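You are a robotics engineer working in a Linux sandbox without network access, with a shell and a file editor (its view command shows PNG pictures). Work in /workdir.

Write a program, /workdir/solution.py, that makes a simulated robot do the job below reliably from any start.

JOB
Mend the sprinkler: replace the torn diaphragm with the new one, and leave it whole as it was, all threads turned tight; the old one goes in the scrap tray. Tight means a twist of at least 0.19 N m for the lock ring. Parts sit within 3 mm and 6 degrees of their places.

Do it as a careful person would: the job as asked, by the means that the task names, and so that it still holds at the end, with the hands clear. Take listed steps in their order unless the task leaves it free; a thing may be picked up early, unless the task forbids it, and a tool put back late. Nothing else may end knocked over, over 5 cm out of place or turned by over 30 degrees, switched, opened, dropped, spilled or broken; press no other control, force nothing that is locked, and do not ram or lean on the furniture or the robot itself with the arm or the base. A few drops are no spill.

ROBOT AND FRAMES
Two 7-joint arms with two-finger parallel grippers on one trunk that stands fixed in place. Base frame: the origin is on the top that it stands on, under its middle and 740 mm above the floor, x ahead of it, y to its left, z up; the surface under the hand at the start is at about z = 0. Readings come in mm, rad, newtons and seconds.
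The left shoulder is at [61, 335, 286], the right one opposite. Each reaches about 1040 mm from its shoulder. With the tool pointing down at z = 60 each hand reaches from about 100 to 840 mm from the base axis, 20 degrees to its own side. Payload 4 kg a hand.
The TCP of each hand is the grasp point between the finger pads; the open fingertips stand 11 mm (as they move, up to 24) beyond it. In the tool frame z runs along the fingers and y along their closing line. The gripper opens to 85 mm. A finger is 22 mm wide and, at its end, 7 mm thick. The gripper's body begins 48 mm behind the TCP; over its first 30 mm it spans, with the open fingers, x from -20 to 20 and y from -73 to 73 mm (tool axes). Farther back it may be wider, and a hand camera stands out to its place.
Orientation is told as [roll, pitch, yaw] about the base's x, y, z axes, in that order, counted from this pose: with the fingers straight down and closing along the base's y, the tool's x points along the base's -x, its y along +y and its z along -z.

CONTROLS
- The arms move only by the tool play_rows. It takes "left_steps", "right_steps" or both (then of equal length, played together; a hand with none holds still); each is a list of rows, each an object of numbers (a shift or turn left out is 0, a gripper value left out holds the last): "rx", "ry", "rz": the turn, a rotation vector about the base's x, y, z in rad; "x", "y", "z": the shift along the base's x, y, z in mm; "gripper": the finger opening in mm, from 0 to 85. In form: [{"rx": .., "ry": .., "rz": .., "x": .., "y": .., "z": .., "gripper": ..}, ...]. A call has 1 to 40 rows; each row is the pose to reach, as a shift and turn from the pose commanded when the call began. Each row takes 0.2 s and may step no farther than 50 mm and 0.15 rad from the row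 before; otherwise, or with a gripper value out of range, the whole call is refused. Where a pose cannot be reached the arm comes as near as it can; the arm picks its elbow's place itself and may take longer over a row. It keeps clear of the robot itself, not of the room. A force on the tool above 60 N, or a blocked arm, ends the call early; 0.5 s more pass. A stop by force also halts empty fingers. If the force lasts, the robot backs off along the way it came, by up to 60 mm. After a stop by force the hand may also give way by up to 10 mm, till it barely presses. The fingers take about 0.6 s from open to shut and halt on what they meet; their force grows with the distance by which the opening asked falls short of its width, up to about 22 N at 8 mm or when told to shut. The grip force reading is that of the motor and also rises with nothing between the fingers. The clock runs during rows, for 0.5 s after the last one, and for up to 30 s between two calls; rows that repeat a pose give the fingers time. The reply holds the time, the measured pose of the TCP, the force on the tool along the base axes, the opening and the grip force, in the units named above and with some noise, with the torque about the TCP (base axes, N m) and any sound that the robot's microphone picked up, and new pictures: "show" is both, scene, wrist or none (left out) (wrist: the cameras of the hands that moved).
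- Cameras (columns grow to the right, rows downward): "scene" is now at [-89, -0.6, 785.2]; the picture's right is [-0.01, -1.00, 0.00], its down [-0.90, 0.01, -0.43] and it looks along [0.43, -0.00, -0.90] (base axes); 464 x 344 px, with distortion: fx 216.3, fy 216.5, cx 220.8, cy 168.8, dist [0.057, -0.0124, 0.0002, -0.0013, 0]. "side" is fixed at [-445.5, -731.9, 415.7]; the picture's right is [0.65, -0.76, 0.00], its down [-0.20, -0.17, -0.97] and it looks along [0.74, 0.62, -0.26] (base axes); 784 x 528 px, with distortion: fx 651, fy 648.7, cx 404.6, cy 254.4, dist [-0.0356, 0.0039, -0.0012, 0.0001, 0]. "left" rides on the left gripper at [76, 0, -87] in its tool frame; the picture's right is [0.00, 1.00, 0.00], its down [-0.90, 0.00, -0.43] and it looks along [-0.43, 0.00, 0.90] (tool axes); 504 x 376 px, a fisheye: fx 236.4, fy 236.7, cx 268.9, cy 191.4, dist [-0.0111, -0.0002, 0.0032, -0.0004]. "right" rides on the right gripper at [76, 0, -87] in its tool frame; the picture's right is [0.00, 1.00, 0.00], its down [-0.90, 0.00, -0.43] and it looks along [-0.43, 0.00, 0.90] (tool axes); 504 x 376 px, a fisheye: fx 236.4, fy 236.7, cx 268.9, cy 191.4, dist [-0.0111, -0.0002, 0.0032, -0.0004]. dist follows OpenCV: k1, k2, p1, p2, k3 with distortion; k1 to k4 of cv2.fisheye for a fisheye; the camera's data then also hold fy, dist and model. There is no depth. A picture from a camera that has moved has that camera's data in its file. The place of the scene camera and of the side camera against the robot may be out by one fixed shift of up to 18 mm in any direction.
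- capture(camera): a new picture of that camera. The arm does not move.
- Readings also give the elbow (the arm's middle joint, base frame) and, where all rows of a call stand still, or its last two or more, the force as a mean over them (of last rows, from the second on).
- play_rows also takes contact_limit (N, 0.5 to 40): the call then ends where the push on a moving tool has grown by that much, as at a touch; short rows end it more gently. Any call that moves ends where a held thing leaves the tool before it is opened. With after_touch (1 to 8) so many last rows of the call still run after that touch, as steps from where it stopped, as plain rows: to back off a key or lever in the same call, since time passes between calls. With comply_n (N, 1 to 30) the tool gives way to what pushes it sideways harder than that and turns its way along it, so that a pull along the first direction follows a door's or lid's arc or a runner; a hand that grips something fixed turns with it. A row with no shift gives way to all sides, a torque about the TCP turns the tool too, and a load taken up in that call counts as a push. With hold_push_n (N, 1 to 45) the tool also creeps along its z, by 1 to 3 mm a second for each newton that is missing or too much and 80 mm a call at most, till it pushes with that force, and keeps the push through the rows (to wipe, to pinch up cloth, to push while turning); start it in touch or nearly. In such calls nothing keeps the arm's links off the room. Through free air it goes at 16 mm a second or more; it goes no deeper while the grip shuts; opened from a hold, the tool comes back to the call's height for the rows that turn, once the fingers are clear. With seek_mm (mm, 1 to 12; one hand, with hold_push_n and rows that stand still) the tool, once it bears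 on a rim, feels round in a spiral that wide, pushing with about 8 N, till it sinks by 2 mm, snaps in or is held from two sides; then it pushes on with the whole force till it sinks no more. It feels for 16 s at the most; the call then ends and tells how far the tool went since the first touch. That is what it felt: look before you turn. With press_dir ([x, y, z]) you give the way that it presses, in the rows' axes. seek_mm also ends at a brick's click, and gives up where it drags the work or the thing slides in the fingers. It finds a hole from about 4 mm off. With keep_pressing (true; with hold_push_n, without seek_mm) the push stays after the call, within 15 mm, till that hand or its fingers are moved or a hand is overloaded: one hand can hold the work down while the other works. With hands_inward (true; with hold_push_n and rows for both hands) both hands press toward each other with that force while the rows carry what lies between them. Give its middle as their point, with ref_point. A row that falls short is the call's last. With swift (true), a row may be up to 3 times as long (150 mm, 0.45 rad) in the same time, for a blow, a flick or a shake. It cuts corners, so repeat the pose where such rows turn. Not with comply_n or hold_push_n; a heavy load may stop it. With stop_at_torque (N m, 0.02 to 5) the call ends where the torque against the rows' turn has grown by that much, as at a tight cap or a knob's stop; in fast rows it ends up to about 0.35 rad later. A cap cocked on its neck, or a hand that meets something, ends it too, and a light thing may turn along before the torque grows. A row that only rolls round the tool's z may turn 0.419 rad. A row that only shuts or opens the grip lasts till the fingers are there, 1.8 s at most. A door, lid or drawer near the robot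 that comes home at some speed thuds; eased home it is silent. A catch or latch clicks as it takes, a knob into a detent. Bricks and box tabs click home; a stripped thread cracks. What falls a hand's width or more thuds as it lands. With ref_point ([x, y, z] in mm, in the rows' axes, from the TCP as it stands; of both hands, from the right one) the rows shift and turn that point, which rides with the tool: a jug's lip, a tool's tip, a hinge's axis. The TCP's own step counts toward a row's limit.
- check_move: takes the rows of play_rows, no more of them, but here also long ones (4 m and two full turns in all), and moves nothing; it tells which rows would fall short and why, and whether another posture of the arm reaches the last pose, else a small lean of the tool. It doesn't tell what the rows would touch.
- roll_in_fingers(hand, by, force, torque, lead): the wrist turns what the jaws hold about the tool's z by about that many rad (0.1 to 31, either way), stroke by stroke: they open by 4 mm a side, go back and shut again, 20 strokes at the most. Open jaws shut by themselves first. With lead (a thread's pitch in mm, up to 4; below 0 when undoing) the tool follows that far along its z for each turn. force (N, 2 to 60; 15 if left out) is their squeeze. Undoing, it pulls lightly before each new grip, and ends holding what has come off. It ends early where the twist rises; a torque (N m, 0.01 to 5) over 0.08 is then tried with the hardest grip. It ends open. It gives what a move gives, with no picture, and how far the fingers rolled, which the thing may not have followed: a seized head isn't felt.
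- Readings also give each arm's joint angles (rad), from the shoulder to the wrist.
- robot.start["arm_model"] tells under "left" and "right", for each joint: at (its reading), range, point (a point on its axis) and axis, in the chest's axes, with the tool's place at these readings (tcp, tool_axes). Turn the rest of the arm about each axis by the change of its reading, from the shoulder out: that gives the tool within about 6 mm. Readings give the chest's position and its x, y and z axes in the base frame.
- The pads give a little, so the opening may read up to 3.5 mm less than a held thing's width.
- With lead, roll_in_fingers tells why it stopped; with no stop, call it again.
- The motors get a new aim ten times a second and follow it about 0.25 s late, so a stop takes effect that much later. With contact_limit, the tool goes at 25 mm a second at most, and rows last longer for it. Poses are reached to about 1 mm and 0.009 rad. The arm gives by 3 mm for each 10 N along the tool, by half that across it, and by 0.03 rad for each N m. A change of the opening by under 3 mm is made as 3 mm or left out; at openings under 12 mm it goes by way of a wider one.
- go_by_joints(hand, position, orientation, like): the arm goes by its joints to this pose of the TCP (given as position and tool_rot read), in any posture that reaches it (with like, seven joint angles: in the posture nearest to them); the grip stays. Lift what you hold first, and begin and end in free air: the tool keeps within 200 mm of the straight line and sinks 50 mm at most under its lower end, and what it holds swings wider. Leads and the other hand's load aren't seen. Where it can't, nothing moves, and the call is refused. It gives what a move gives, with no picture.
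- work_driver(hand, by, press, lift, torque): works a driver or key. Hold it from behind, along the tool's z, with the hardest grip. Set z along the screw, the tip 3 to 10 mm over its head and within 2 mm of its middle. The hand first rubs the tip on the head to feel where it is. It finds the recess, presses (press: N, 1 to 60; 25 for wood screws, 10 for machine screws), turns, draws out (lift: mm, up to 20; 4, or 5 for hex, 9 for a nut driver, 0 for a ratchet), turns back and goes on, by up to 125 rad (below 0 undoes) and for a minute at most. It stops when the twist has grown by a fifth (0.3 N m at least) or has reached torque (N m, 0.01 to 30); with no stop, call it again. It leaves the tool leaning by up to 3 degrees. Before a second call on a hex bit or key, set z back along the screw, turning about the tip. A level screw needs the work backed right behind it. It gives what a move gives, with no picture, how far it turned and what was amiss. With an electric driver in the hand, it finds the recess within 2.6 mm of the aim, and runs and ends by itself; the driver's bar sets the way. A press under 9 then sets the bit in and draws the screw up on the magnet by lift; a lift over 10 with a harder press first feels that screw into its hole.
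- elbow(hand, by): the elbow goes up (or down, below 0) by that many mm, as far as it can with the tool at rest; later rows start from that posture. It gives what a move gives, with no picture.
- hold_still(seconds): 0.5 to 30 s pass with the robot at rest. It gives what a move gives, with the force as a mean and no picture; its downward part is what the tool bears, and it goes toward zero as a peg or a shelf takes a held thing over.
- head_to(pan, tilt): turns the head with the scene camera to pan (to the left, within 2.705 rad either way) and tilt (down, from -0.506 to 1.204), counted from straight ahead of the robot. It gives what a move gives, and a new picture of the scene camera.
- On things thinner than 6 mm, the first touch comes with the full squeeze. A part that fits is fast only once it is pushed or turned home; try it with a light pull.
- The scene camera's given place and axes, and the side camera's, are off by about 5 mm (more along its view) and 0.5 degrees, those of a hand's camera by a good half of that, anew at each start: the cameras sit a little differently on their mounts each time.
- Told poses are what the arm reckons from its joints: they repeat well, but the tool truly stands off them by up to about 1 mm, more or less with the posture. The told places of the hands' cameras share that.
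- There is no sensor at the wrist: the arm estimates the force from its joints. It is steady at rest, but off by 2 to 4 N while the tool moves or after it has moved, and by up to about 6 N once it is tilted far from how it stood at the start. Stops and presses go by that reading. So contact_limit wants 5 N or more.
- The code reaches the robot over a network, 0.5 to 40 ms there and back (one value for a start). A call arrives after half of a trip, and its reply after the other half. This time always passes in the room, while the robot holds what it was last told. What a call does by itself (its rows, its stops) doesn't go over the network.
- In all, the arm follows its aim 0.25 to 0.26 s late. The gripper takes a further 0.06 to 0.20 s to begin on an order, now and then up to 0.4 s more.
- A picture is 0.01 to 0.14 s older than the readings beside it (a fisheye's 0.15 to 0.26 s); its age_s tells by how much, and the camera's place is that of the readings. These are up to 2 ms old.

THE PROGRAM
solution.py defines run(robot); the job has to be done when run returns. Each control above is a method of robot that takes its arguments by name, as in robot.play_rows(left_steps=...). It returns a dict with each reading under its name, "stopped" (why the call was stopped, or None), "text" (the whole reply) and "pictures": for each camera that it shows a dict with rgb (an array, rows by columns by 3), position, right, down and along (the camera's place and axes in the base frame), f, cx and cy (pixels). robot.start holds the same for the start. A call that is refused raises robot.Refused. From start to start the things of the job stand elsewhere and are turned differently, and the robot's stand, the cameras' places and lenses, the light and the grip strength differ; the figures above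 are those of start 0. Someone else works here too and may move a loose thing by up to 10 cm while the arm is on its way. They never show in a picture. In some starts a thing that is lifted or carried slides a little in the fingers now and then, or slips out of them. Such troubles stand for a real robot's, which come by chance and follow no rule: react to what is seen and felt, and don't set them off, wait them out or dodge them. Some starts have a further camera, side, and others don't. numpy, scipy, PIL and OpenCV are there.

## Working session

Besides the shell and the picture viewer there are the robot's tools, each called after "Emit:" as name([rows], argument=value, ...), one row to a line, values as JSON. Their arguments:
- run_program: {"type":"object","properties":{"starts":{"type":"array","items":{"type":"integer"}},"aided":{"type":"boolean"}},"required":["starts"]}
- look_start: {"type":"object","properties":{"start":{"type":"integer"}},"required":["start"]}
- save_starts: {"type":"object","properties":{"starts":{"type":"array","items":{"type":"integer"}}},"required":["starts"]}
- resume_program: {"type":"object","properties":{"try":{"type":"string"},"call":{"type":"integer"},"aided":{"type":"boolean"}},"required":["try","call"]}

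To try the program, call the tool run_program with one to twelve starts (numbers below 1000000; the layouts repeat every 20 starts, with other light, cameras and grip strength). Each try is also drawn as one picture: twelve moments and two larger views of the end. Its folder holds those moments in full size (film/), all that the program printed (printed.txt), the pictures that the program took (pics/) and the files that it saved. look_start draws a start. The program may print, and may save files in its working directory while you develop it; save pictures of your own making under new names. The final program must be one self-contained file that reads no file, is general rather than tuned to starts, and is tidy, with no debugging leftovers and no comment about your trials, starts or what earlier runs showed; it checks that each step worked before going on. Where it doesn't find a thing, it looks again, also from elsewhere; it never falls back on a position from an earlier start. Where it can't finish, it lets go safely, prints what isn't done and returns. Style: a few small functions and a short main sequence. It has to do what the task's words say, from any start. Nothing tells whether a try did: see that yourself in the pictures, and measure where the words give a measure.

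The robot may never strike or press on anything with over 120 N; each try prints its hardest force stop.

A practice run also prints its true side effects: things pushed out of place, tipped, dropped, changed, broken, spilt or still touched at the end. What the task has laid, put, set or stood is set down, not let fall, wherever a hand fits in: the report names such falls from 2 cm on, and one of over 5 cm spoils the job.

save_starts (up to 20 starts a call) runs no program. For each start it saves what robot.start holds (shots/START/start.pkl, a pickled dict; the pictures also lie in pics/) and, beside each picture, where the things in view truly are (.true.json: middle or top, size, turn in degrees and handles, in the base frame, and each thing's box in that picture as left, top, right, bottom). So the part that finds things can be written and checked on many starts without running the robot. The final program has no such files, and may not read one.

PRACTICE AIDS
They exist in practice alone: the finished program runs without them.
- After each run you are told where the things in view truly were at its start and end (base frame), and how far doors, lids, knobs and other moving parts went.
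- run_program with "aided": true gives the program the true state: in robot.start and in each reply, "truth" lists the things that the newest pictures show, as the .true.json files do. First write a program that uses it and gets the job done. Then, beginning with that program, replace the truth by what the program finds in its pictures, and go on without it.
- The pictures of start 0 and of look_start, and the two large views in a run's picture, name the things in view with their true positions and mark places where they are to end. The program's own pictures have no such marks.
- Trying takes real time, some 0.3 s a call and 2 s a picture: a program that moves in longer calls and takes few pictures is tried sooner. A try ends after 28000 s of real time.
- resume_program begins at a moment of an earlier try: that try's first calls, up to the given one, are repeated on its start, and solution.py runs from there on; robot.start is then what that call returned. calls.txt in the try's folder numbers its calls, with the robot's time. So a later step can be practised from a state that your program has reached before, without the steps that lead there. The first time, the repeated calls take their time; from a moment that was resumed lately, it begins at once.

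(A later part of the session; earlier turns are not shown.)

```bash
cd /workdir && sed -n 1,520p src/final.py
```

```text
"""Mends the sprinkler valve: opens it, scraps the torn diaphragm, fits the new one and screws it shut.

A pose is the tool's (x, y, z, yaw, lean, roll) in the base frame, in mm and rad. A place is the middle of a foot.
Things are found by drawing their shapes into a camera's view and sliding the drawing over the picture.
"""
from contextlib import suppress
from dataclasses import dataclass
from itertools import cycle, islice, product, takewhile

import cv2
import numpy as np
from scipy.spatial.transform import Rotation

TRAVEL, PARK = 165.0, 400.0  # heights of the tool for carrying, and for passing over everything
HIGH_REACH = 540.0           # how far from the shoulder the hand gets up to that second height
LOOK = 70.0                  # height of the tool over a thing's middle for a close look
RISE = 3.0 / (2 * np.pi)     # of the lock ring on its thread, mm per rad
THREAD = 8.0                 # height of that thread
RIM = 62.0                   # height of a part that lies in the valve's mouth off its seat
SLIDE = 11.0                 # the most that a part is taken to have slid in the fingers
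SEEN, LIKELY = 0.35, 0.48    # the least scores of a match: where a thing is expected, and anywhere else
LEAN = 0.35                  # of the hand, to reach a part where there is no room above it
LEANS = 0.0, 0.2, -0.2, LEAN, -LEAN
TIGHT = 0.5                  # twist to which the lock ring is turned, N m


class Unfinished(Exception):
    """The job cannot go on."""


class Blocked(Unfinished):
    """A move lacks room or reach; another one may do."""


class Lost(Exception):
    """A part is not where it was thought to be."""


# ---------------------------------------------------------------- geometry

def turned(yaw, pitch=0.0, roll=0.0):
    return Rotation.from_euler('xyz', [roll, pitch, yaw]).as_matrix()


def tool_axes(pose):
    return turned(*pose[3:]) @ np.diag([-1.0, 1.0, -1.0])


def over(at, z, yaw, lean=0.0):
    return np.array([at[0], at[1], z, yaw, lean, 0.0])


def backed(pose, distance):
    return np.r_[pose[:3] - distance * tool_axes(pose)[:, 2], pose[3:]]


def raised(pose, z=TRAVEL):
    """The pose drawn back to a height, where it leans no more than a little."""
    pose = np.r_[pose[:4], np.clip(pose[4], -LEAN, LEAN), pose[5]]
    return backed(pose, (z - pose[2]) / np.cos(pose[4]))


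def apart(a, b):
    return np.hypot(a[0] - b[0], a[1] - b[1])


def in_valve(at):
    return at[2] > 40


def pivot(start, end, angle):
    """The point of the bench about which a turn by an angle takes start to end."""
    turn = turned(angle)[:2, :2]
    return np.r_[np.linalg.solve(np.eye(2) - turn, end[:2] - turn @ start[:2]), 0]


def block(*spans, step=np.inf):
    """Points that fill a box, its corners included."""
    lines = [np.unique(np.linspace(low, high, int(np.ceil((high - low) / step - 1e-9).clip(1)) + 1))
             for low, high in spans]
    return np.stack(np.meshgrid(*lines), -1).reshape(-1, 3)


def places(step, near, margin=0):
    """Places in front of the robot and a margin farther out, the nearest first."""
    spans = np.array([(0, 640), (-480, 480)]) + [-margin, margin]
    return sorted(block(*spans, (0, 0), step=step), key=lambda at: apart(at, near))


def box(centre, half, yaw=0.0, pitch=0.0):
    return np.array(centre, float), np.array(half, float), turned(yaw, pitch)


def gap(points, boxes):
    return np.min([np.linalg.norm(np.maximum(np.abs((points - centre) @ axes) - half, 0), axis=-1)
                   for centre, half, axes in boxes], 0)


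def clearance(poses, opening, boxes):
    """For each pose, how far the fingers, the gripper and its camera stay from the boxes."""
    w = opening / 2
    hand = np.vstack([block(*spans, step=24) for spans in (
        ((-11, 11), (-w - 9, w + 9), (-10, 24)), ((-16, 16), (-w - 30, w + 30), (-35, -12)),
        ((-20, 20), (-73, 73), (-93, -45)), ((-38, 38), (-38, 38), (-190, -95)), ((-57, -38), (-18, 18), (-115, -78)),
        ((60, 98), (-20, 20), (-115, -76)), ((38, 85), (-50, 50), (-172, -125)),
        ((-36, 36), (-36, 36), (-350, -210)))])
    return gap(np.array([hand @ tool_axes(pose).T + pose[:3] for pose in poses]), boxes).min(1)


# ---------------------------------------------------------------- shapes

def drum(radius, low, high):
    angles = np.linspace(0, 2 * np.pi, 36, endpoint=False)
    return np.vstack([np.c_[radius * np.cos(angles), radius * np.sin(angles), np.full(36, z)] for z in (low, high)])


def pipe(radius, start, end):
    return drum(radius, start, end)[:, ::-1] + [0, 0, 33]


def panel(left, right, low, high):
    return np.array([(across, 0.577 * z - 97, z) for across in (left, right) for z in (low, high)])


def diaphragm(rubber, stem, *marks):
    return [(drum(22, 0, 3), rubber), *marks, (drum(6, 3, 15), stem), (drum(4, 15, 22), stem)]


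# What things look like: coloured convex solids, drawn in this order.
GREY, BLACK, WHITE = (150, 150, 145), (25, 25, 30), (220, 220, 215)
GREEN, RED, WOOD, BRASS = (35, 95, 55), (185, 55, 45), (185, 160, 110), (150, 120, 60)
RING = [(drum(29.5, 0, 20), (45, 45, 50)), (drum(19, 20, 20), BLACK)]
BONNET = [(drum(22, 0, 4), GREEN), (drum(18, 4, 30), GREEN), (drum(5, 37, 37), WHITE)]
LYING_BONNET = [BONNET[0], (np.vstack([drum(17.4, 4, 25), drum(14, 30, 30)]), GREEN), (drum(5, 30, 36), GREY)]
SPRING = [(drum(10, 0, 0), (130,) * 3), (drum(7, 0, 16), (145,) * 3), (drum(7, 16, 16), (165,) * 3),
          (drum(4, 11.5, 11.5), (60,) * 3)]
LYING_SPRING = [(block((7, 7), (-10, 10), (-2, 18)), (135,) * 3), (block((0, 0), (-7, 7), (0, 16)), (115,) * 3),
                *[(block((-4, -4), (-5, 5), (z, z + 1.6)), (165,) * 3) for z in np.arange(0.8, 15, 3.2)]]
NEW = diaphragm(BLACK, (35, 100, 185))
TORN = diaphragm((130, 127, 120), BRASS, (block((11, 15), (-10, 2), (3, 3)), BLACK),
                 *[(drum(5, 3, 3) + [x, y, 0], (140, 85, 30)) for x, y in ((-5.5, -13.5), (-12, 4), (8, 13.5))])
CAP = [(drum(30, 50, 70), BLACK), (drum(18, 70, 91), GREEN), (drum(5, 98, 98), WHITE)]
RING_ON_VALVE = [RING[0], (drum(18, 20, 33), GREEN), (drum(5, 40, 40), WHITE)]
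VALVE = [(block((-160, 160), (-50, 50), (0, 12)), WOOD), (pipe(14, -155, 152), WHITE),
         (pipe(16, -58, 88), GREEN), (drum(14, 45, 78) + [70, 0, 0], BLACK)] + CAP
TRAY = [(block((-65, 65), (-50, 50), (0, 22)), RED)]
LEAFLET = [(panel(*edges), colour) for colour, *panels in (
    ((205, 205, 200), (-210, 210, 0, 265)), ((115, 115, 115), (-195, 46, 238, 257), (50, 178, 108, 124)),
    ((145, 160, 145), (-95, 195, 128, 158), (-185, -110, 15, 80)),
    ((113, 108, 77), (-190, -110, 168, 192), (-85, 35, 52, 84), (54, 192, 40, 82)),
    ((50, 60, 60), (-66, -38, 168, 186), (132, 156, 168, 188), (-30, -6, 216, 234), (168, 194, 214, 236),
     (-128, -104, 104, 122), (-168, -132, 54, 80))) for edges in panels]

# What the hand has to keep clear of.
ROBOT_BULK = [box((-13, 0, 103), (87, 25, 13)), box((0, 0, 45), (48, 48, 45)), box((60, 330, 200), (60, 60, 200)),
              box((60, -330, 200), (60, 60, 200)), box((-77, 0, 432), (20, 20, 327), pitch=-0.24)]
VALVE_BULK = [box((0, 0, 6), (160, 50, 6)), box((0, 0, 25), (170, 24, 25)), box((0, 0, 49), (30, 30, 49)),
              box((85, 0, 50), (18, 18, 50)), box((127, 0, 14), (7, 36, 14)), box((-127, 0, 14), (7, 36, 14))]
TRAY_BULK = [box((63 * side, 0, 11), (2, 50, 11)) for side in (-1, 1)] + \
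            [box((0, 48 * side, 11), (65, 2, 11)) for side in (-1, 1)]
LEAFLET_BULK = [box((0, -21, 133), (4, 210, 153), np.pi / 2, 0.523), box((0, 40, 65), (210, 60, 65))]


@dataclass(eq=False)
class Thing:
    name: str
    solids: list
    bulk: list
    at: np.ndarray = None
    yaw: float = 0.0

    def boxes(self):
        axes = turned(self.yaw)
        return [(self.at + axes @ centre, half, axes @ own) for centre, half, own in self.bulk]


class Rest:
    """A way for a part to lie: upright, or at a tilt toward +x with its waist over its place.

    It is gripped across width, with the tool at hold over the ground, and matched at the given grains.
    """

    def __init__(self, solids, width, hold=None, tilt=0.0, waist=0.0, grains=(1.2,)):
        solids = [((points - [0, 0, waist]) @ turned(0, tilt).T, colour) for points, colour in solids]
        low = min(points[:, 2].min() for points, _ in solids)
        self.solids = [(points - [0, 0, low], colour) for points, colour in solids]
        self.width, self.hold, self.tilt, self.grains = width, hold or 28 - width / 11, tilt, grains
        lopsided = any(apart(points.mean(0), (0, 0)) > 1 for points, _ in solids)
        self.headings = np.arange(24) * np.pi / 12 if lopsided else [0.0]

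    def match(self, picture, at, span, heading):
        solids, eye = self.solids, (picture['position'] - at) @ turned(heading)
        if 0 < self.tilt < np.pi:
            solids = sorted(solids, key=lambda solid: -np.linalg.norm(solid[0].mean(0) - eye))
        ground, scores = {0: GREY, 4: RED, 12: WOOD}.get(at[2], GREEN), []
        for grain in self.grains:
            score, at, _ = match(picture, solids, at, 4 if scores else span, grain, heading, ground)
            scores.append(score)
        return np.mean(scores), at, heading, self


class Part(Thing):
    """A round part whose foot sits at seat in the valve. Its first rest is the upright one."""

    slack = 2.5  # how much too high the hand may stop when it sets the part on its seat

    def __init__(self, name, seat, *rests):
        self.radius, _, self.height = np.vstack([points for points, _ in rests[0].solids]).max(0)
        hexagon = [box((0, 0, self.height / 2), (self.radius, 0.58 * self.radius, self.height / 2), yaw)
                   for yaw in np.radians([0, 60, 120])]
        super().__init__(name, rests[0].solids, hexagon)
        self.seat, self.rests, self.rest, self.heading = seat, rests, rests[0], 0.0
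        self.leads = []  # the places and rests that hunts for it have led to

    @property
    def fallen(self):
        return self.rest.tilt > 0

    def opening(self, at):
        return self.rest.width + (12 if in_valve(at) else 24)

    def along(self, yaw):
        """How well a hand at a yaw lines up with the way that the part has fallen, from -1 to 1."""
        return np.cos(yaw - self.heading) if self.rest.tilt < np.pi else -1.0

    def righting(self, yaw):
        """The lean at which a hand that gripped the fallen part at a yaw has turned it farthest toward upright."""
        return self.along(yaw) ** 2 * (-0.75 if self.along(yaw) > 0 else 0.95)

    def match(self, picture, at, span):
        """Score, place, heading and rest of the best fit near a place; of like fits, the one that is expected."""
        rests = self.rests[:1] if in_valve(at) else self.rests
        return max((rest.match(picture, at, span, heading) for rest in rests for heading in rest.headings),
                   key=lambda found: found[0] + 0.03 * (found[3] is self.rest)
                   + 0.02 * np.sin(found[3].tilt) * np.cos(found[2] - self.heading))


class Ring(Part):
    slack = SLIDE  # its thread may have taken hold, and screwing it down tells whether it sits

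    def match(self, picture, at, span):
        if in_valve(at):
            return *match(picture, RING_ON_VALVE, at, span), self.rests[0]
        return super().match(picture, at, span)


class Bonnet(Part):
    def match(self, picture, at, span):
        """Where it lies loose, it is also looked for with all that is not green blanked out."""
        red, green, blue = cv2.GaussianBlur(np.float32(picture['rgb']), (0, 0), 0.8).transpose(2, 0, 1)
        kept = cv2.morphologyEx(np.uint8((green > 1.3 * red + 8) & (green > blue)), cv2.MORPH_CLOSE, np.ones((21, 21)))
        views = [picture, dict(picture, rgb=np.where(kept[..., None], picture['rgb'], np.uint8(GREY)))]
        return ranked(Part.match(self, view, at, span) for view in views[:1 if in_valve(at) else 2])[0]


class Spring(Part):
    def match(self, picture, at, span):
        """Its bare steel is found by the glitter, whichever way it lies; only then do the shapes count."""
        grey = np.float32(picture['rgb']).mean(2)
        glitter = cv2.GaussianBlur(np.abs(grey - cv2.GaussianBlur(grey, (0, 0), 2)), (0, 0), 2)
        view = dict(picture, rgb=np.dstack([-20 * glitter] * 3))
        rough, at, _ = match(view, [(drum(7, 3, 12), BLACK)], at, span, 2.4)
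        score, *how = super().match(picture, at, 5)
        return (rough + score) / 2, *how


# ---------------------------------------------------------------- vision

def project(picture, points):
    x, y, z = ((points - picture['position']) @ np.array(picture[axis]) for axis in ('right', 'down', 'along'))
    k = picture['dist']
    if picture['model'] == 'fisheye':
        radius = np.hypot(x, y) + 1e-9
        angle = np.arctan2(radius, z)
        scale = angle * np.polyval([*k[::-1], 1], angle ** 2) / radius
    else:
        z = np.maximum(z, 1)
        scale = np.polyval([k[4], k[1], k[0], 1], np.minimum((x * x + y * y) / z ** 2, 3)) / z
    return np.float32(picture['cx'] + picture['f'] * x * scale), np.float32(picture['cy'] + picture['fy'] * y * scale)


def from_above(picture, centre, cells, grain):
    """The picture laid out on the level plane through centre, at grain mm a pixel."""
    steps = np.arange(-cells, cells + 1) * grain
    u, v = project(picture, np.stack(np.meshgrid(steps, steps, 0), -1)[:, :, 0] + centre)
    return np.float32(cv2.remap(picture['rgb'], u, v, cv2.INTER_LINEAR, borderMode=cv2.BORDER_REPLICATE))


def edges(image):
    contrasts = image @ np.float32([[0.33, 0.8, -0.3], [0.33, -0.8, -0.3], [0.33, 0.0, 0.6]])
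    return cv2.GaussianBlur(contrasts, (0, 0), 1.2) - cv2.GaussianBlur(contrasts, (0, 0), 4)


def drawing(eye, solids, at, grain, yaw, ground):
    """The solids as seen from eye, laid out like from_above: the plane's height, the drawing's edges and its mask."""
    corners = [points @ turned(yaw).T + at for points, _ in solids]
    level = np.vstack(corners)[:, 2].mean()
    outlines = [(eye + (points - eye) * (level - eye[2]) / (points[:, 2:] - eye[2]) - at)[:, :2] / grain
                for points in corners]
    half = int(np.abs(np.vstack(outlines)).max()) + 10
    canvas = np.full((8 * half + 4, 8 * half + 4, 4), (*ground, 0), np.uint8)
    for outline, (_, colour) in zip(outlines, solids):
        cv2.fillConvexPoly(canvas, cv2.convexHull(np.int32((outline + half) * 64 + 24.5)), (*colour, 255), shift=4)
    canvas = np.float32(cv2.resize(canvas, (2 * half + 1,) * 2, interpolation=cv2.INTER_AREA))
    return level, edges(canvas[..., :3]), cv2.dilate(canvas[..., 3], np.ones((13, 13))) / 255


def match(picture, solids, at, span, grain=1.2, yaw=0.0, ground=GREY):
    """Score (1 at best), place and yaw of the best fit of the solids within span of a place."""
    level, template, mask = drawing(np.array(picture['position']), solids, at, grain, yaw, ground)
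    reach = int(span / grain) + 2
    view = edges(from_above(picture, np.r_[at[:2], level], len(mask) // 2 + reach, grain))
    strength = np.sum(template ** 2 * mask[..., None])
    overlap = cv2.matchTemplate(view, template * mask[..., None], cv2.TM_CCORR)
    energy = cv2.matchTemplate((view ** 2).sum(2), mask, cv2.TM_CCORR)
    _, score, _, (i, j) = cv2.minMaxLoc((overlap / np.sqrt(strength * (energy + 0.1 * strength)))[1:-1, 1:-1])
    shift = [np.clip((c - a) / (2 * (2 * b - a - c) + 1e-9), -1, 1)
             for a, b, c in (overlap[j + 1, i:i + 3], overlap[j:j + 3, i + 1])]
    return score, at + np.r_[(np.array([i, j]) + 1 + shift - reach) * grain, 0], yaw


def ranked(matches):
    return sorted(matches, key=lambda found: -found[0])


def search(picture, solids, yaws, grain):
    """The best fit anywhere on the bench."""
    def refined(score, at, yaw):
        for step in (0.08, 0.03):
            score, at, yaw = ranked(match(picture, solids, at, 30, grain, yaw + k * step) for k in (-1, 0, 1))[0]
        return score, at, yaw
    rough = ranked(match(picture, solids, at, 85, grain, yaw)
                   for at in block((20, 660), (-400, 400), (0, 0), step=160) for yaw in yaws)
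    return ranked(refined(*found) for found in rough[:10])[0]


# ---------------------------------------------------------------- an arm

class Arm:
    def __init__(self, robot, side):
        self.robot, self.side, self.reply = robot, side, robot.start
        self.model = {key: np.array(value) for key, value in robot.start['arm_model'][side].items()}
        self.shoulder = self.model['point'][0]
        self.pose = self.measured(0.0)
        self.squint, self.drift = np.zeros((2, 3))  # how far off its camera sees: in the hand's axes, in the base's

    def read(self, name):
        return np.array(self.reply[f'{self.side}_{name}'])

    def measured(self, yaw):
        """The pose as it reads, within half a turn of a yaw."""
        roll, lean, reading = self.read('tool_rot')
        return np.r_[self.read('position'), yaw + np.angle(np.exp(1j * (reading - yaw))), lean, roll]

    def bearing(self, at):
        return np.arctan2(at[1] - self.shoulder[1], at[0] - self.shoulder[0])

    def toward(self, at, distance):
        """The point at a distance from the shoulder, on the bearing of a place."""
        return self.shoulder + distance * turned(self.bearing(at))[:, 0]

    def reaches(self, at, spare=0):
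        """Whether the wrist gets above a place, or to where a pose needs it."""
        return 265 + spare < apart(backed(at, 310) if len(at) > 3 else at, self.shoulder) < 710 - spare

    def allows(self, pose, boxes):
        """Whether the joints allow a pose, with the forearm clear of the boxes."""
        if abs(pose[4]) <= LEAN or not self.reaches(pose):
            return self.reaches(pose)
        (angles, points), (low, high) = self.posture(pose), self.model['range'].T
        return (np.all((low + 0.15 < angles) & (angles < high - 0.15))
                and gap(np.linspace(points[3], points[5], 12), boxes).min() > 90)

    def yaws(self, at):
        """The turns that the wrist allows over a place."""
        return self.bearing(at) + np.pi + 0.3 * self.model['axis'][0][2] + np.linspace(-2.4, 2.4, 33)

    def posture(self, pose):
        """The angles and places of the joints for a pose, with the elbow up and the wrist not wound round."""
        model, sense = self.model, self.model['axis'][0][2]
        bearing, free = self.bearing(pose), [0, 1, 3, 4, 5, 6]
        angles = np.array([sense * bearing, 0.6, -0.4, 1.7, 0.0, 0.85, sense * (pose[3] - bearing - np.pi)])
        step = np.ones(6)
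        for _ in takewhile(lambda _: np.abs(step).max() > 1e-3, range(40)):
            turn, shift, axes, points = np.eye(3), np.array(self.robot.start['chest position']), [], []
            for axis, point, angle in zip(model['axis'], model['point'], angles - model['at']):
                axes.append(turn @ axis)
                points.append(turn @ point + shift)
                turn = turn @ Rotation.from_rotvec(axis * angle).as_matrix()
                shift = points[-1] - turn @ point
            tcp = turn @ model['tcp'] + shift
            miss = np.r_[(pose[:3] - tcp) / 300,
                         Rotation.from_matrix(tool_axes(pose) @ model['tool_axes'] @ turn.T).as_rotvec()]
            slopes = np.c_[np.cross(axes, tcp - points) / 300, axes].T[:, free]
            step = np.linalg.solve(slopes.T @ slopes + 1e-4 * np.eye(6), slopes.T @ miss)
            angles[free] += step * min(1, 0.4 / (np.abs(step).max() + 1e-9))
        return angles, points

    def follow(self, reply, pose):
        """Notes where a call left the tool, and returns whether it was stopped on its way to pose."""
        self.reply, stopped = reply, reply['stopped']
        self.pose = self.measured((self.pose[3] + pose[3]) / 2) if stopped else np.array(pose, float)
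        if stopped and 'left the tool' in stopped:
            self.release()
            raise Lost
        return bool(stopped)

    def move(self, pose, step=45.0, **options):
        change = pose - self.pose
        if abs(change[3]) > 3:
            return self.move(self.pose + change / 2, step, **options) or self.move(pose, step, **options)
        count = int(max(np.linalg.norm(change[:3]) / step, np.linalg.norm(change[3:]) / 0.14)) + 1
        rows = []
        for share in np.arange(1, count + 1) / count:
            twist = Rotation.from_matrix(tool_axes(self.pose + share * change) @ tool_axes(self.pose).T).as_rotvec()
            rows.append(dict(zip(('x', 'y', 'z', 'rx', 'ry', 'rz'), np.r_[share * change[:3], twist].tolist())))
        return self.follow(self.robot.play_rows(**{f'{self.side}_steps': rows}, **options), pose)

    def go(self, pose, step=45.0):
        """A move through free air, which has to arrive."""
        if self.move(pose, step):
            raise Unfinished(f'the {self.side} arm was stopped')
        miss = np.linalg.norm(self.read('position') - pose[:3])
        if miss > 10:
            self.pose = self.measured(pose[3])
            raise Blocked(f'the {self.side} arm fell short')
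        if miss > 1.2:
            self.pose[:3] = self.read('position')

    def go_by_joints(self, pose):
        """Where a long swing is refused, it is made in two arcs round the shoulder."""
        orientation = [0.0, float(pose[4]), float(np.angle(np.exp(1j * pose[3])))]
        try:
            reply = self.robot.go_by_joints(hand=self.side, position=pose[:3].tolist(), orientation=orientation,
                                            like=self.posture(pose)[0].tolist())
        except self.robot.Refused:
            if apart(self.pose, pose) < 100:
                raise Blocked(f'no way through for the {self.side} arm') from None
            halfway, radius = (self.pose + pose) / 2, (apart(self.pose, self.shoulder) + apart(pose, self.shoulder)) / 2
            self.go_by_joints(over(self.toward(halfway, radius), *halfway[2:4]))
            return self.go_by_joints(pose)
        if self.follow(reply, pose):
            raise Unfinished(f'the {self.side} arm was stopped')

    def park(self):
        at = 330, np.copysign(600, self.shoulder[1])
        self.go_by_joints(over(at, PARK, self.bearing(at) + np.pi))

    def grip(self, opening):
        self.follow(self.robot.play_rows(**{f'{self.side}_steps': [{'gripper': float(opening)}] * 2}), self.pose)

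    def release(self):
        self.grip(min(85, self.read('width') + 12))

    def clasp(self, width=None):
        """Shuts the fingers. They have to close on something, and on the width if one is given."""
        self.grip(0)
        if self.read('width') < 3 or width and abs(self.read('width') - width) > 4:
            self.release()
            raise Lost

    def feel_round(self):
        """Presses lightly and circles, till what the hand holds sinks into its seat."""
        self.move(self.pose, hold_push_n=6, seek_mm=3)
        self.pose = self.measured(self.pose[3])

    def picture(self):
        self.robot.hold_still(seconds=0.5)  # pictures lag behind the readings
        picture = dict(self.robot.capture(camera=self.side)['pictures'][self.side])
        picture['position'] = picture['position'] - turned(*self.pose[3:]) @ self.squint - self.drift
        return picture


# ---------------------------------------------------------------- the bench: what stands where, and the ways between

class Bench:
    def __init__(self, robot):
        self.robot = robot
        self.arms = [Arm(robot, 'left'), Arm(robot, 'right')]  # the first one works on the valve
        self.busy = None                                       # the arm that is not parked
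        self.held = None                                       # the part in its hand
        self.yaw = np.pi                                       # of the hand at the valve
        self.overview, self.head_error = None, np.zeros(3)
        self.gazes = cycle([(0.0, 1.1), (0.0, 1.0), (0.5, 1.0), (-0.5, 1.0), (0.0, 0.8), (0.0, 1.2)])
        self.valve = Thing('valve', VALVE, VALVE_BULK)
        self.tray = Thing('scrap tray', TRAY, TRAY_BULK)
        self.leaflet = Thing('leaflet', LEAFLET, LEAFLET_BULK)
        side, top = np.pi / 2, np.pi
        self.ring = Ring('lock ring', 58, Rest(RING, 60, 22),
                         Rest(RING + [(drum(27, 0, 0), BLACK)], 60, None, side, 10),
                         Rest([(drum(29.5, 0, 20), BLACK), (drum(17, 16, 16), (95,) * 3)], 60, None, top))
        self.bonnet = Bonnet('bonnet', 61, Rest(BONNET, 36, 35), Rest(LYING_BONNET, 36, None, 1.72, 17),
                             Rest(BONNET[::-1] + [(drum(9, 0, 0), BLACK)], 44, 35, top))
        self.spring = Spring('spring', 73, Rest(SPRING, 14, 27), Rest(LYING_SPRING, 14, None, side, 8, (2.0, 0.35)))
        self.torn = Part('torn diaphragm', 58, Rest(TORN, 12, 29.5),
                         *[Rest(diaphragm((shade,) * 3, BRASS), 44, None, 2.37, 1.5) for shade in (125, 170)])
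        self.new = Part('new diaphragm', 58, Rest(NEW, 12, 29.5), Rest(NEW, 44, None, 2.37, 1.5))
        self.parts = [self.ring, self.bonnet, self.spring, self.torn, self.new]

    def placed(self):
        return [thing for thing in (self.valve, self.tray, self.leaflet, *self.parts) if thing.at is not None]

    def boxes(self, inside=None):
        """All that the hand keeps clear of, but for what it has to reach into at a place."""
        return ROBOT_BULK + [bulk for thing in self.placed() for bulk in thing.boxes()
                             if inside is None or thing in (self.tray, self.leaflet) or apart(thing.at, inside) > 25]

    def seat(self, part):
        return self.valve.at + [0, 0, part.seat]

    def bears(self, at):
        """Whether a point is over the bench's top, to which the valve is fixed."""
        along, across, _ = (at[:3] - self.valve.at) @ turned(self.valve.yaw)
        return abs(along) < 580 and -360 < across < 440

    def floor(self, at):
        """The place on the valve's board, in the tray or on the bench under a point."""
        for thing, half, z in ((self.valve, (160, 50), 12), (self.tray, (65, 50), 4)):
            if np.all(np.abs((at - thing.at) @ turned(thing.yaw))[:2] < half):
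                return np.r_[at[:2], z]
```

```bash
cd /workdir && sed -n 521,1100p src/final.py
```

```text
        return np.r_[at[:2], 0]

    def stances(self, arm, part, at, lean=0.0, aside=0.0):
        """An arm's poses for holding a part at a place, and the room that each has on its way in."""
        z = at[2] + part.rest.hold - 18 + 11 * abs(lean)
        poses = [backed(over(at + aside * turned(yaw)[:, 0], z, yaw, lean), 18) for yaw in arm.yaws(at)]
        ways = np.linspace([backed(pose, 20) for pose in poses], [raised(pose) for pose in poses], 5)
        boxes = self.boxes(at)
        room = np.min([clearance(stage, part.opening(at), boxes) for stage in (poses, *ways)], 0)
        return poses, room * [free > 3 and arm.allows(pose, boxes) and arm.reaches(raised(pose))
                              for pose, free in zip(poses, room)]

    def drawbacks(self, part, at, yaws):
        """How ill each yaw suits: the accustomed one is best, but in the valve the fingers have to miss the stem."""
        if at is part.at and in_valve(at) and apart(at, self.valve.at) > 5:
            return 30 * np.abs(np.sin(yaws - np.arctan2(*(at - self.valve.at)[1::-1])))
        return 3 * np.abs(yaws - (at is part.at and part.yaw or self.yaw))

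    def stance(self, arms, part, at, leans=LEANS):
        """The arm and pose for holding a part at a place: the first arm and upright, as far as there is room."""
        options = []
        for lean, arm in product(leans, [arm for arm in arms if arm.reaches(at)]):
            poses, room = self.stances(arm, part, at, lean)
            best = np.argmax(np.minimum(room, 20) + 5 * np.minimum(room, 10) - self.drawbacks(part, at, arm.yaws(at)))
            options.append((room[best], arm, poses[best]))
            if room[best] > 8:
                break
        if not options or ranked(options)[0][0] < 3:
            raise Blocked(f'no room for a hand at the {part.name}')
        return ranked(options)[0][1:]

    def fallen_stance(self, arms, part):
        """The arm and pose for gripping a fallen part so that it can be turned well toward upright."""
        options, leans = [], LEANS + (0.6, -0.6) * (part.rest.tilt > 2)
        for lean, aside, arm in product(leans, (0, 8, -8), arms):
            for pose, room in zip(*self.stances(arm, part, part.at, lean, aside)):
                turn = (lean - part.righting(pose[3])) * part.along(pose[3])
                if room > 3:
                    options.append((turn + min(room, 10) / 20 - abs(aside) / 8 - 0.3 * arms.index(arm), arm, pose))
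        if not options:
            raise Blocked(f'no room for a hand at the {part.name}')
        return ranked(options)[0][1:]

    def swing(self, arm, part, at, yaw):
        """The lowest and the highest yaw to which the upright hand can turn round a part."""
        yaws, room = arm.yaws(at), self.stances(arm, part, at)[1]
        blocked = yaws[room < 10]
        return (min(yaw, max(yaw - 1.5, yaws[0], *blocked[blocked < yaw] + 0.15)),
                max(yaw, min(yaw + 1.5, yaws[-1], *blocked[blocked > yaw] - 0.15)))

    def spots(self, part, arms):
        """Bare places for a part that the arms can use: first those that are near, roomy, in view and in easy reach."""
        grid = np.array(places(20, self.valve.at))
        gaps = gap(grid, self.boxes()) - part.radius
        hidden = gap(np.linspace(grid, self.overview['position']), self.leaflet.boxes()).min(0) < 10
        awkward = 300 * hidden + [apart(at, self.valve.at) + 4 * max(0, 50 - free) + 2 * max(0, 120 - at[0])
                                  + 120 * sum(not arm.reaches(at, 80) for arm in arms) for at, free in zip(grid, gaps)]
        offered = []
        for at in grid[[k for k in np.argsort(awkward) if gaps[k] > 20]]:
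            if (all(apart(at, other) > 70 for other in offered) and self.bears(at) and self.floor(at)[2] == 0
                    and all(arm.reaches(at, 25) for arm in arms)
                    and np.abs(edges(from_above(self.overview, at + self.head_error, 8, 4))).max() < 25
                    and all(self.stances(arm, part, at)[1].max() > 20 for arm in arms)):
                offered.append(at)
                yield at

    def passable(self, arm, *stops):
        """Whether the hand can go straight from stop to stop."""
        poses = np.vstack([np.linspace(a, b, int(apart(a, b) / 25 + abs(a[3] - b[3]) / 0.2) + 4)
                           for a, b in zip(stops, stops[1:])])
        if not all(arm.reaches(pose, -10) for pose in poses):
            return False
        room = clearance(poses, arm.read('width'), self.boxes())
        return room.min() > min(20, 0.7 * room[0], 0.7 * room[-1])

    def route(self, arm, goal):
        """The stops on the way to a pose at the height for carrying; none if there is no such way."""
        start = arm.pose
        if self.passable(arm, start, goal):
            return [goal]
        for at in sorted(places(40, goal), key=lambda at: apart(at, start) + apart(at, goal)):
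            for yaw in np.clip([(start[3] + goal[3]) / 2, start[3], goal[3]], *arm.yaws(at)[[0, -1]]):
                if arm.reaches(at, 10) and self.passable(arm, start, over(at, TRAVEL, yaw), goal):
                    return [over(at, TRAVEL, yaw), goal]
        return []

    def way_out(self, arm, pose):
        """The stops from a pose to one from which the hand can rise above everything."""
        sidesteps = sorted(block((-80, 80), (-80, 80), (0, 0), step=40), key=np.linalg.norm)
        for sidestep, at in product(sidesteps, places(40, pose)):
            stops = [pose + np.r_[sidestep, 0, 0, 0], over(at, TRAVEL, np.clip(pose[3], *arm.yaws(at)[[0, -1]]))]
            if (280 < apart(at, arm.shoulder) < HIGH_REACH and self.passable(arm, pose, *stops)
                    and clearance(np.linspace(stops[1], raised(stops[1], PARK), 6), 85, self.boxes()).min() > 30):
                return stops
        raise Blocked(f'no way out for the {arm.side} arm')

    def withdraw(self, park=True):
        """Takes the busy hand up above everything, and out of the way."""
        arm = self.busy
        if arm:
            arm.go(raised(arm.pose))
            stops = self.way_out(arm, arm.pose)
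            for stop in (*stops, raised(stops[-1], PARK)):
                arm.go(stop)
            if park:
                arm.park()
                self.busy = None

    def travel(self, arm, pose):
        """Takes the hand to the height for carrying, in line with a pose: round what stands in the way, or over it."""
        pose, stops = raised(pose), []
        if self.busy is arm:
            arm.go(raised(arm.pose))
            stops = self.route(arm, pose)
        if not stops:
            stops = [*self.way_out(arm, pose)[::-1], pose]
            self.withdraw(park=self.busy is not arm)
            arm.go_by_joints(raised(stops[0], PARK))
            self.busy = arm
        for stop in stops:
            arm.go(stop)
        with suppress(Blocked):
            arm.go_by_joints(pose)  # the same posture each time makes poses repeat


# ---------------------------------------------------------------- finding things

def clear_view(bench):
    for arm in bench.arms:
        arm.go(over(arm.toward(arm.pose, min(apart(arm.pose, arm.shoulder), HIGH_REACH)), PARK, arm.pose[3]))
    for arm in bench.arms:
        arm.park()


def survey(bench):
    """Finds with the head camera what has no place yet."""
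    bench.withdraw()
    for pan, tilt in islice(bench.gazes, 6):
        bench.robot.head_to(pan=pan, tilt=tilt)
        bench.robot.hold_still(seconds=0.5)
        picture = bench.robot.capture(camera='scene')['pictures']['scene']
        bench.overview = bench.overview or picture
        for thing, yaws, grain, sure in ((bench.valve, np.arange(0, 6.2, 0.26), 5, 0.55),
                                         (bench.tray, np.arange(0, 3.1, 0.26), 4, 0.4),
                                         (bench.leaflet, np.arange(-0.8, 0.9, 0.16), 9, 0.44),
                                         (bench.new, [0.0], 2.5, 0.68)):
            if thing.at is None:
                facing = bench.valve.yaw if thing is bench.leaflet else 0
                score, at, yaw = search(picture, thing.solids, np.add(yaws, facing), grain)
                if score > sure:
                    thing.at, thing.yaw = at - bench.head_error, yaw
        missing = [thing.name for thing in (bench.valve, bench.tray, bench.leaflet) if thing.at is None]
        if not missing:
            return
    raise Unfinished('not seen: ' + ', '.join(missing))


def centre(bench):
    """Measures the valve's axis, and with it the errors of the cameras, from three turns of the hand above it."""
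    for _ in range(5):
        needed = [thing.at for thing in bench.placed() if thing is not bench.leaflet]
        bench.arms.sort(key=lambda arm: [not arm.reaches(at) for at in needed])
        arm, seat = bench.arms[0], bench.seat(bench.ring)
        bench.yaw = arm.yaws(seat).mean()
        bench.yaw = bench.stance([arm], bench.ring, seat, [0.0])[1][3]
        bench.travel(arm, over(seat, TRAVEL, bench.yaw))
        scores, seen, turns = [], [], []
        for yaw in (*bench.swing(arm, bench.ring, seat + [0, 0, 65], bench.yaw), bench.yaw):
            arm.go(over(seat, 75 + LOOK, yaw))
            score, at, _ = match(arm.picture(), CAP, bench.valve.at, 35)
            scores, seen, turns = scores + [score], seen + [*at[:2]], turns + [np.c_[np.eye(2), turned(yaw)[:2, :2]]]
        answer, misfit = np.linalg.lstsq(np.vstack(turns), seen, rcond=None)[:2]
        if min(scores) < SEEN or misfit.sum() > 9:
            bench.valve.at = None
            survey(bench)
            continue
        shift = np.r_[answer[:2] - bench.valve.at[:2], 0]
        arm.squint, bench.head_error = arm.squint + np.r_[answer[2:], 0], bench.head_error - shift
        for thing in bench.placed():
            thing.at = thing.at + shift
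        if np.linalg.norm(shift) < 2 and misfit.sum() < 2:
            return
    raise Unfinished('the valve could not be made out from close by')


def sight(bench, arm, part, pose):
    """Notes how the part lies, from a close look in line with a pose, or from upright if that view is less flat."""
    line = raised(pose, part.at[2] + part.height / 2 + LOOK)
    upright = over(part.at, line[2], line[3])
    roomy = clearance(np.linspace(line, upright, 4), arm.read('width'), bench.boxes()).min() > 10
    arm.go(line)
    if line[4] < -0.1 and roomy and arm.reaches(upright):
        arm.go(upright)
    score, at, part.heading, part.rest = part.match(arm.picture(), part.at, 15)
    if line[4] < -0.1:
        arm.go(line)
    if score < SEEN or in_valve(at) and apart(at, part.at) > 4:
        raise Lost
    if not in_valve(at):
        part.at = at


def tour(bench, part, near):
    """Takes a hand from place to place over the bench, ever farther from a first one. Yields its arm at each."""
    visited = []
    for at in filter(bench.bears, (near, *places(40, near, 40))):
        if all(apart(at, other) > 115 for other in visited):
            arms = sorted(bench.arms, key=lambda arm: arm is not bench.busy)
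            with suppress(Blocked):
                bench.travel(*bench.stance(arms, part, np.r_[at[:2], TRAVEL - part.rest.hold], [0.0]))
                visited.append(at)
                yield bench.busy


def spy(bench, arm, part):
    """The matches for a part in a hand's view down on the bench, but for those within or behind other things."""
    arm.grip(85)
    picture = arm.picture()
    middle, found = (arm.pose[:3] + picture['position']) / 2, []
    for step in block((-120, 120), (-120, 120), (0, 0), step=60):
        score, at, *how = part.match(picture, bench.floor(middle + step), 30)
        hidden = gap(np.linspace(at + [0, 0, 15], picture['position']), bench.boxes()).min() < 2
        if apart(at, middle) < 145 and bench.bears(at) and not hidden:
            found.append((score, bench.floor(at), *how))
    if apart(middle, bench.valve.at) < 100:
        found += [part.match(picture, bench.seat(part), 2), part.match(picture, bench.valve.at + [0, 0, RIM], 20)]
    return ranked(found)


def hunt(bench, part):
    """Looks for a part at ever farther places from where the hand missed it, and checks the best finds from close by.

    The longer the hunt lasts, the less a find has to promise.
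    """
    def promise(found):
        return found[0] - 0.12 * sum(apart(found[1], at) < 20 and found[3] is rest for at, rest in part.leads)

    part.at, bench.held, finds = None, None, []
    for count, arm in enumerate(tour(bench, part, bench.busy.pose)):
        finds += spy(bench, arm, part)
        while max(map(promise, finds), default=0) > LIKELY + 0.01 * max(0, 14 - count):
            _, part.at, part.heading, part.rest = max(finds, key=promise)
            part.leads.append((part.at, part.rest))
            with suppress(Lost, Blocked):
                approach(bench, part, bench.arms)
                return
            part.at = None
    raise Unfinished(f'the {part.name} is nowhere to be seen and reached')


def find_things(bench):
    clear_view(bench)
    survey(bench)
    centre(bench)
    if bench.new.at is None:
        hunt(bench, bench.new)
    for part in bench.parts[:-1]:
        part.at = bench.seat(part)


# ---------------------------------------------------------------- moving parts

def approach(bench, part, arms):
    """Brings a hand over a part, by sight if it lies loose. Returns the arm and its poses for gripping.

    Where there is room, a loose part is first gripped crosswise, which centres it for the grip that carries it.
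    """
    for attempt in range(5):
        if in_valve(part.at) and apart(part.at, bench.valve.at) < 5:
            part.at = bench.seat(part)
        at, heading, rest = part.at, part.heading, part.rest
        arm, pose = bench.fallen_stance(arms, part) if part.fallen else bench.stance(arms, part, at)
        poses = [pose]
        if not (part.fallen or in_valve(at) or pose[4]):
            across = max(bench.swing(arm, part, at, pose[3]), key=lambda yaw: abs(yaw - pose[3]))
            poses.insert(0, over(pose, pose[2], across))
        bench.travel(arm, poses[0])
        arm.grip(part.opening(at))
        if not in_valve(at):
            sight(bench, arm, part, poses[0])
        if apart(at, part.at) < 5 and (attempt > 1 or part.rest is rest and np.cos(part.heading - heading) > 0.9):
            part.heading, part.rest = heading, rest
            return arm, [pose + np.r_[part.at - at, 0, 0, 0] for pose in poses]
    raise Lost


def take(bench, part, arms):
    """Picks a part up. Returns the arm, and the lean at which its hand is to set the part down."""
    arm, (*crosswise, pose) = approach(bench, part, arms)
    first = (*crosswise, pose)[0]
    arm.go(backed(first, 40))
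    if arm.move(first, step=5, contact_limit=10) and arm.pose[2] > first[2] + 4:
        raise Lost
    if crosswise:
        arm.clasp(part.rest.width)
        arm.grip(part.opening(part.at))
        arm.go(pose)
    arm.clasp(None if part.fallen else part.rest.width)
    part.at, bench.held = None, part
    arm.go(backed(pose, 25), step=8)
    arm.go(raised(pose))
    return arm, part.righting(pose[3]) if part.fallen else pose[4]


def lower(bench, arm, part, at, lean=0.0):
    """Carries the part to a place and lowers it till it touches. Returns how much too high it stands."""
    pose = bench.stance([arm], part, at, [lean])[1]
    bench.travel(arm, pose)
    arm.clasp()
    arm.go(backed(pose, 35))
    arm.move(backed(pose, -6), step=3, contact_limit=6)
    if in_valve(at) and arm.pose[2] > pose[2] + part.slack:
        arm.feel_round()
    return arm.pose[2] - pose[2]


def let_go(bench, arm, part, at):
    """Opens the hand, and looks whether the part stays where it was put."""
    arm.grip(part.opening(at))
    part.at, part.yaw, bench.held = at, arm.pose[3], None
    part.heading = part.yaw + np.pi * (arm.pose[4] > 0)
    sight(bench, arm, part, arm.pose)


def lay_aside(bench, arm, part, arms, lean=0.0):
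    for at in islice(bench.spots(part, arms), 12):
        with suppress(Blocked):
            if lower(bench, arm, part, at, lean) < (25 if part.fallen else SLIDE):
                return let_go(bench, arm, part, at)
    raise Unfinished(f'no free place for the {part.name}')


def tray_floor(bench, arm, part):
    """The middle of the tray's floor, seen afresh with the part in the hand."""
    tray = bench.tray
    for _ in range(4):
        pose = bench.stance([arm], part, tray.at, [0.0])[1]
        bench.travel(arm, pose)
        arm.go(raised(pose, 20 + LOOK))
        picture = arm.picture()
        score, at, yaw = ranked(match(picture, TRAY, tray.at, 110, 5, tray.yaw + turn)
                                for turn in np.arange(-0.6, 0.7, 0.1))[0]
        moved, tray.at, tray.yaw = apart(at, tray.at), at, yaw
        if score < SEEN:
            tray.at = None
            survey(bench)
        elif moved < 10:
            return at + [0, 0, 4]
    raise Unfinished('the scrap tray could not be made out from close by')


def check_below(bench, part):
    """After a mishap with a part, sees that the one that belongs under it is still in the valve, or fits it anew."""
    below = {bench.spring: bench.new, bench.bonnet: bench.spring, bench.ring: bench.bonnet}.get(part)
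    if below and not in_valve(part.at):
        arm, pose = bench.stance(bench.arms[:1], below, below.at)
        bench.travel(arm, pose)
        try:
            sight(bench, arm, below, pose)
        except Lost:
            bring(bench, part)  # it may cover the other one
            hunt(bench, below)
            check_below(bench, below)
            bring(bench, below, bench.valve)


def bring(bench, part, goal=None):
    """Moves a part into the valve or the tray, or just out of the way. A part that is awkwardly held or will not
    go in is laid aside and taken afresh; one that is lost is looked for."""
    for _ in range(16):
        arms = sorted(bench.arms, key=lambda arm: not arm.reaches((goal or bench.valve).at))
        try:
            arm, lean = take(bench, part, arms)
            if goal and arm is arms[0] and not (part.fallen or lean):
                at = tray_floor(bench, arm, part) if goal is bench.tray else bench.seat(part)
                if lower(bench, arm, part, at) < (part.slack if in_valve(at) else SLIDE):
                    return let_go(bench, arm, part, at)
            lay_aside(bench, arm, part, {arm, arms[0]}, lean)
        except Lost:
            hunt(bench, part)
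        if not goal and not in_valve(part.at):
            return
        if goal is bench.valve:
            check_below(bench, part)
    raise Unfinished(f'the {part.name} would not go to its place')


# ---------------------------------------------------------------- the lock ring

def span_ring(bench, z):
    """Puts the open fingers round the ring on the valve. Returns the arm and the yaws that it can turn between."""
    arm, seat = bench.arms[0], bench.seat(bench.ring)
    low, high = bench.swing(arm, bench.ring, seat, bench.yaw)
    if high - low < 0.5:
        raise Unfinished('no room to turn the lock ring')
    bench.travel(arm, over(seat, z, bench.yaw))
    arm.grip(bench.ring.opening(seat))
    arm.go(over(seat, z + 45, bench.yaw))
    if arm.move(over(seat, z, bench.yaw), step=5, contact_limit=10):
        raise Unfinished('the fingers do not go round the lock ring')
    return arm, low, high


def unscrew(bench):
    """Turns the ring stroke by stroke, till a light pull lifts it.

    The ring leads the hand round the valve's axis, which tells that axis more exactly than the camera does.
    """
    ring, valve = bench.ring, bench.valve
    top = ring.seat + ring.rest.hold
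    arm, low, high = span_ring(bench, top - THREAD)
    with suppress(Lost):  # a ring that is gone from the fingers is off its thread, too
        for z in np.arange(top - THREAD, top + 0.6 * THREAD, (high - low) * RISE):
            arm.go(over(valve.at, z, low))
            arm.clasp(ring.rest.width)
            start, z = arm.read('position'), z + (high - low) * RISE
            arm.move(over(valve.at, z, high))
            shift = 0.2 * (high - low) * (pivot(start, arm.read('position'), high - low) - valve.at)
            valve.at, arm.drift = valve.at + shift, arm.drift - shift
            fast = arm.move(over(arm.pose, z + 6, high), step=2, contact_limit=8)
            if not fast:
                arm.move(over(valve.at, min(z, top), high))
            arm.grip(ring.opening(ring.at))
            if not fast:
                return
        raise Unfinished('the lock ring does not come free')


def twist_home(arm, seat, low):
    """Turns on in small steps while the twist grows. Returns whether the ring took the full twist."""
    twists = []
    while len(twists) < 25 and arm.pose[3] > low - 0.2 and max(twists, default=0) < TIGHT:
        arm.move(over(seat, arm.pose[2], arm.pose[3] - 0.02))
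        twists.append(arm.read('torque')[2])
    return twists[-1] >= TIGHT or (len(twists) == 25 and np.mean(twists[-10:]) > 0.3)


def screw_down(bench):
    """Turns the ring stroke by stroke. Returns whether it came tight at the end of its thread."""
    ring, seat = bench.ring, bench.seat(bench.ring)
    top, wound, tight = seat[2] + ring.rest.hold, 0.0, False
    arm, low, high = span_ring(bench, top)
    while not tight and wound * RISE < 1.6 * THREAD:
        arm.go(over(seat, arm.pose[2], high))
        arm.clasp(ring.rest.width)
        z = top - min(THREAD, (wound + high - low) * RISE)
        if arm.move(over(seat, z, low), stop_at_torque=0.42) or wound * RISE > THREAD:
            tight = twist_home(arm, seat, low)
        wound += high - arm.pose[3]
        arm.grip(ring.opening(seat))
    return tight and wound * RISE > 0.85 * THREAD


def lock(bench):
    """Screws the ring on and looks at the result; a ring that jams or does not catch is taken off and set on anew."""
    arm = bench.arms[0]
    for _ in range(3):
        bring(bench, bench.ring, bench.valve)
        with suppress(Lost):
            if screw_down(bench):
                arm.go(over(arm.pose, 75 + LOOK, arm.pose[3]))
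                score, at, _ = match(arm.picture(), CAP, bench.valve.at, 10)
                if score > SEEN and apart(at, bench.valve.at) < 3:
                    return
        unscrew(bench)
        bring(bench, bench.ring)
    raise Unfinished('the lock ring does not come tight')


def leave(bench):
    """Sets down what is still held, and takes the hand away."""
    arm, troubles = bench.busy, (Unfinished, Lost, bench.robot.Refused)
    with suppress(*troubles):
        if bench.held:
            lay_aside(bench, arm, bench.held, [arm])
    with suppress(*troubles):
        if bench.held:
            arm.move(raised(arm.pose, bench.held.rest.hold - 3), step=4, contact_limit=6)
        if arm:
            arm.release()
        bench.withdraw()


def run(robot):
    bench = Bench(robot)
    steps = [('find the things', find_things),
             ('unscrew the lock ring', unscrew),
             ('lay the lock ring aside', bring, bench.ring),
             ('lay the bonnet aside', bring, bench.bonnet),
             ('lay the spring aside', bring, bench.spring),
             ('put the torn diaphragm in the tray', bring, bench.torn, bench.tray),
             ('fit the new diaphragm', bring, bench.new, bench.valve),
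             ('fit the spring', bring, bench.spring, bench.valve),
             ('fit the bonnet', bring, bench.bonnet, bench.valve),
             ('screw the lock ring tight', lock)]
    for done, (_, step, *things) in enumerate(steps):
        try:
            step(bench, *things)
        except (Unfinished, Lost, robot.Refused) as trouble:
            print(f'Stopped: {str(trouble) or "a part is not where it belongs"}.',
                  'Not done:', '; '.join(name for name, *_ in steps[done:]))
            break
    leave(bench)
```

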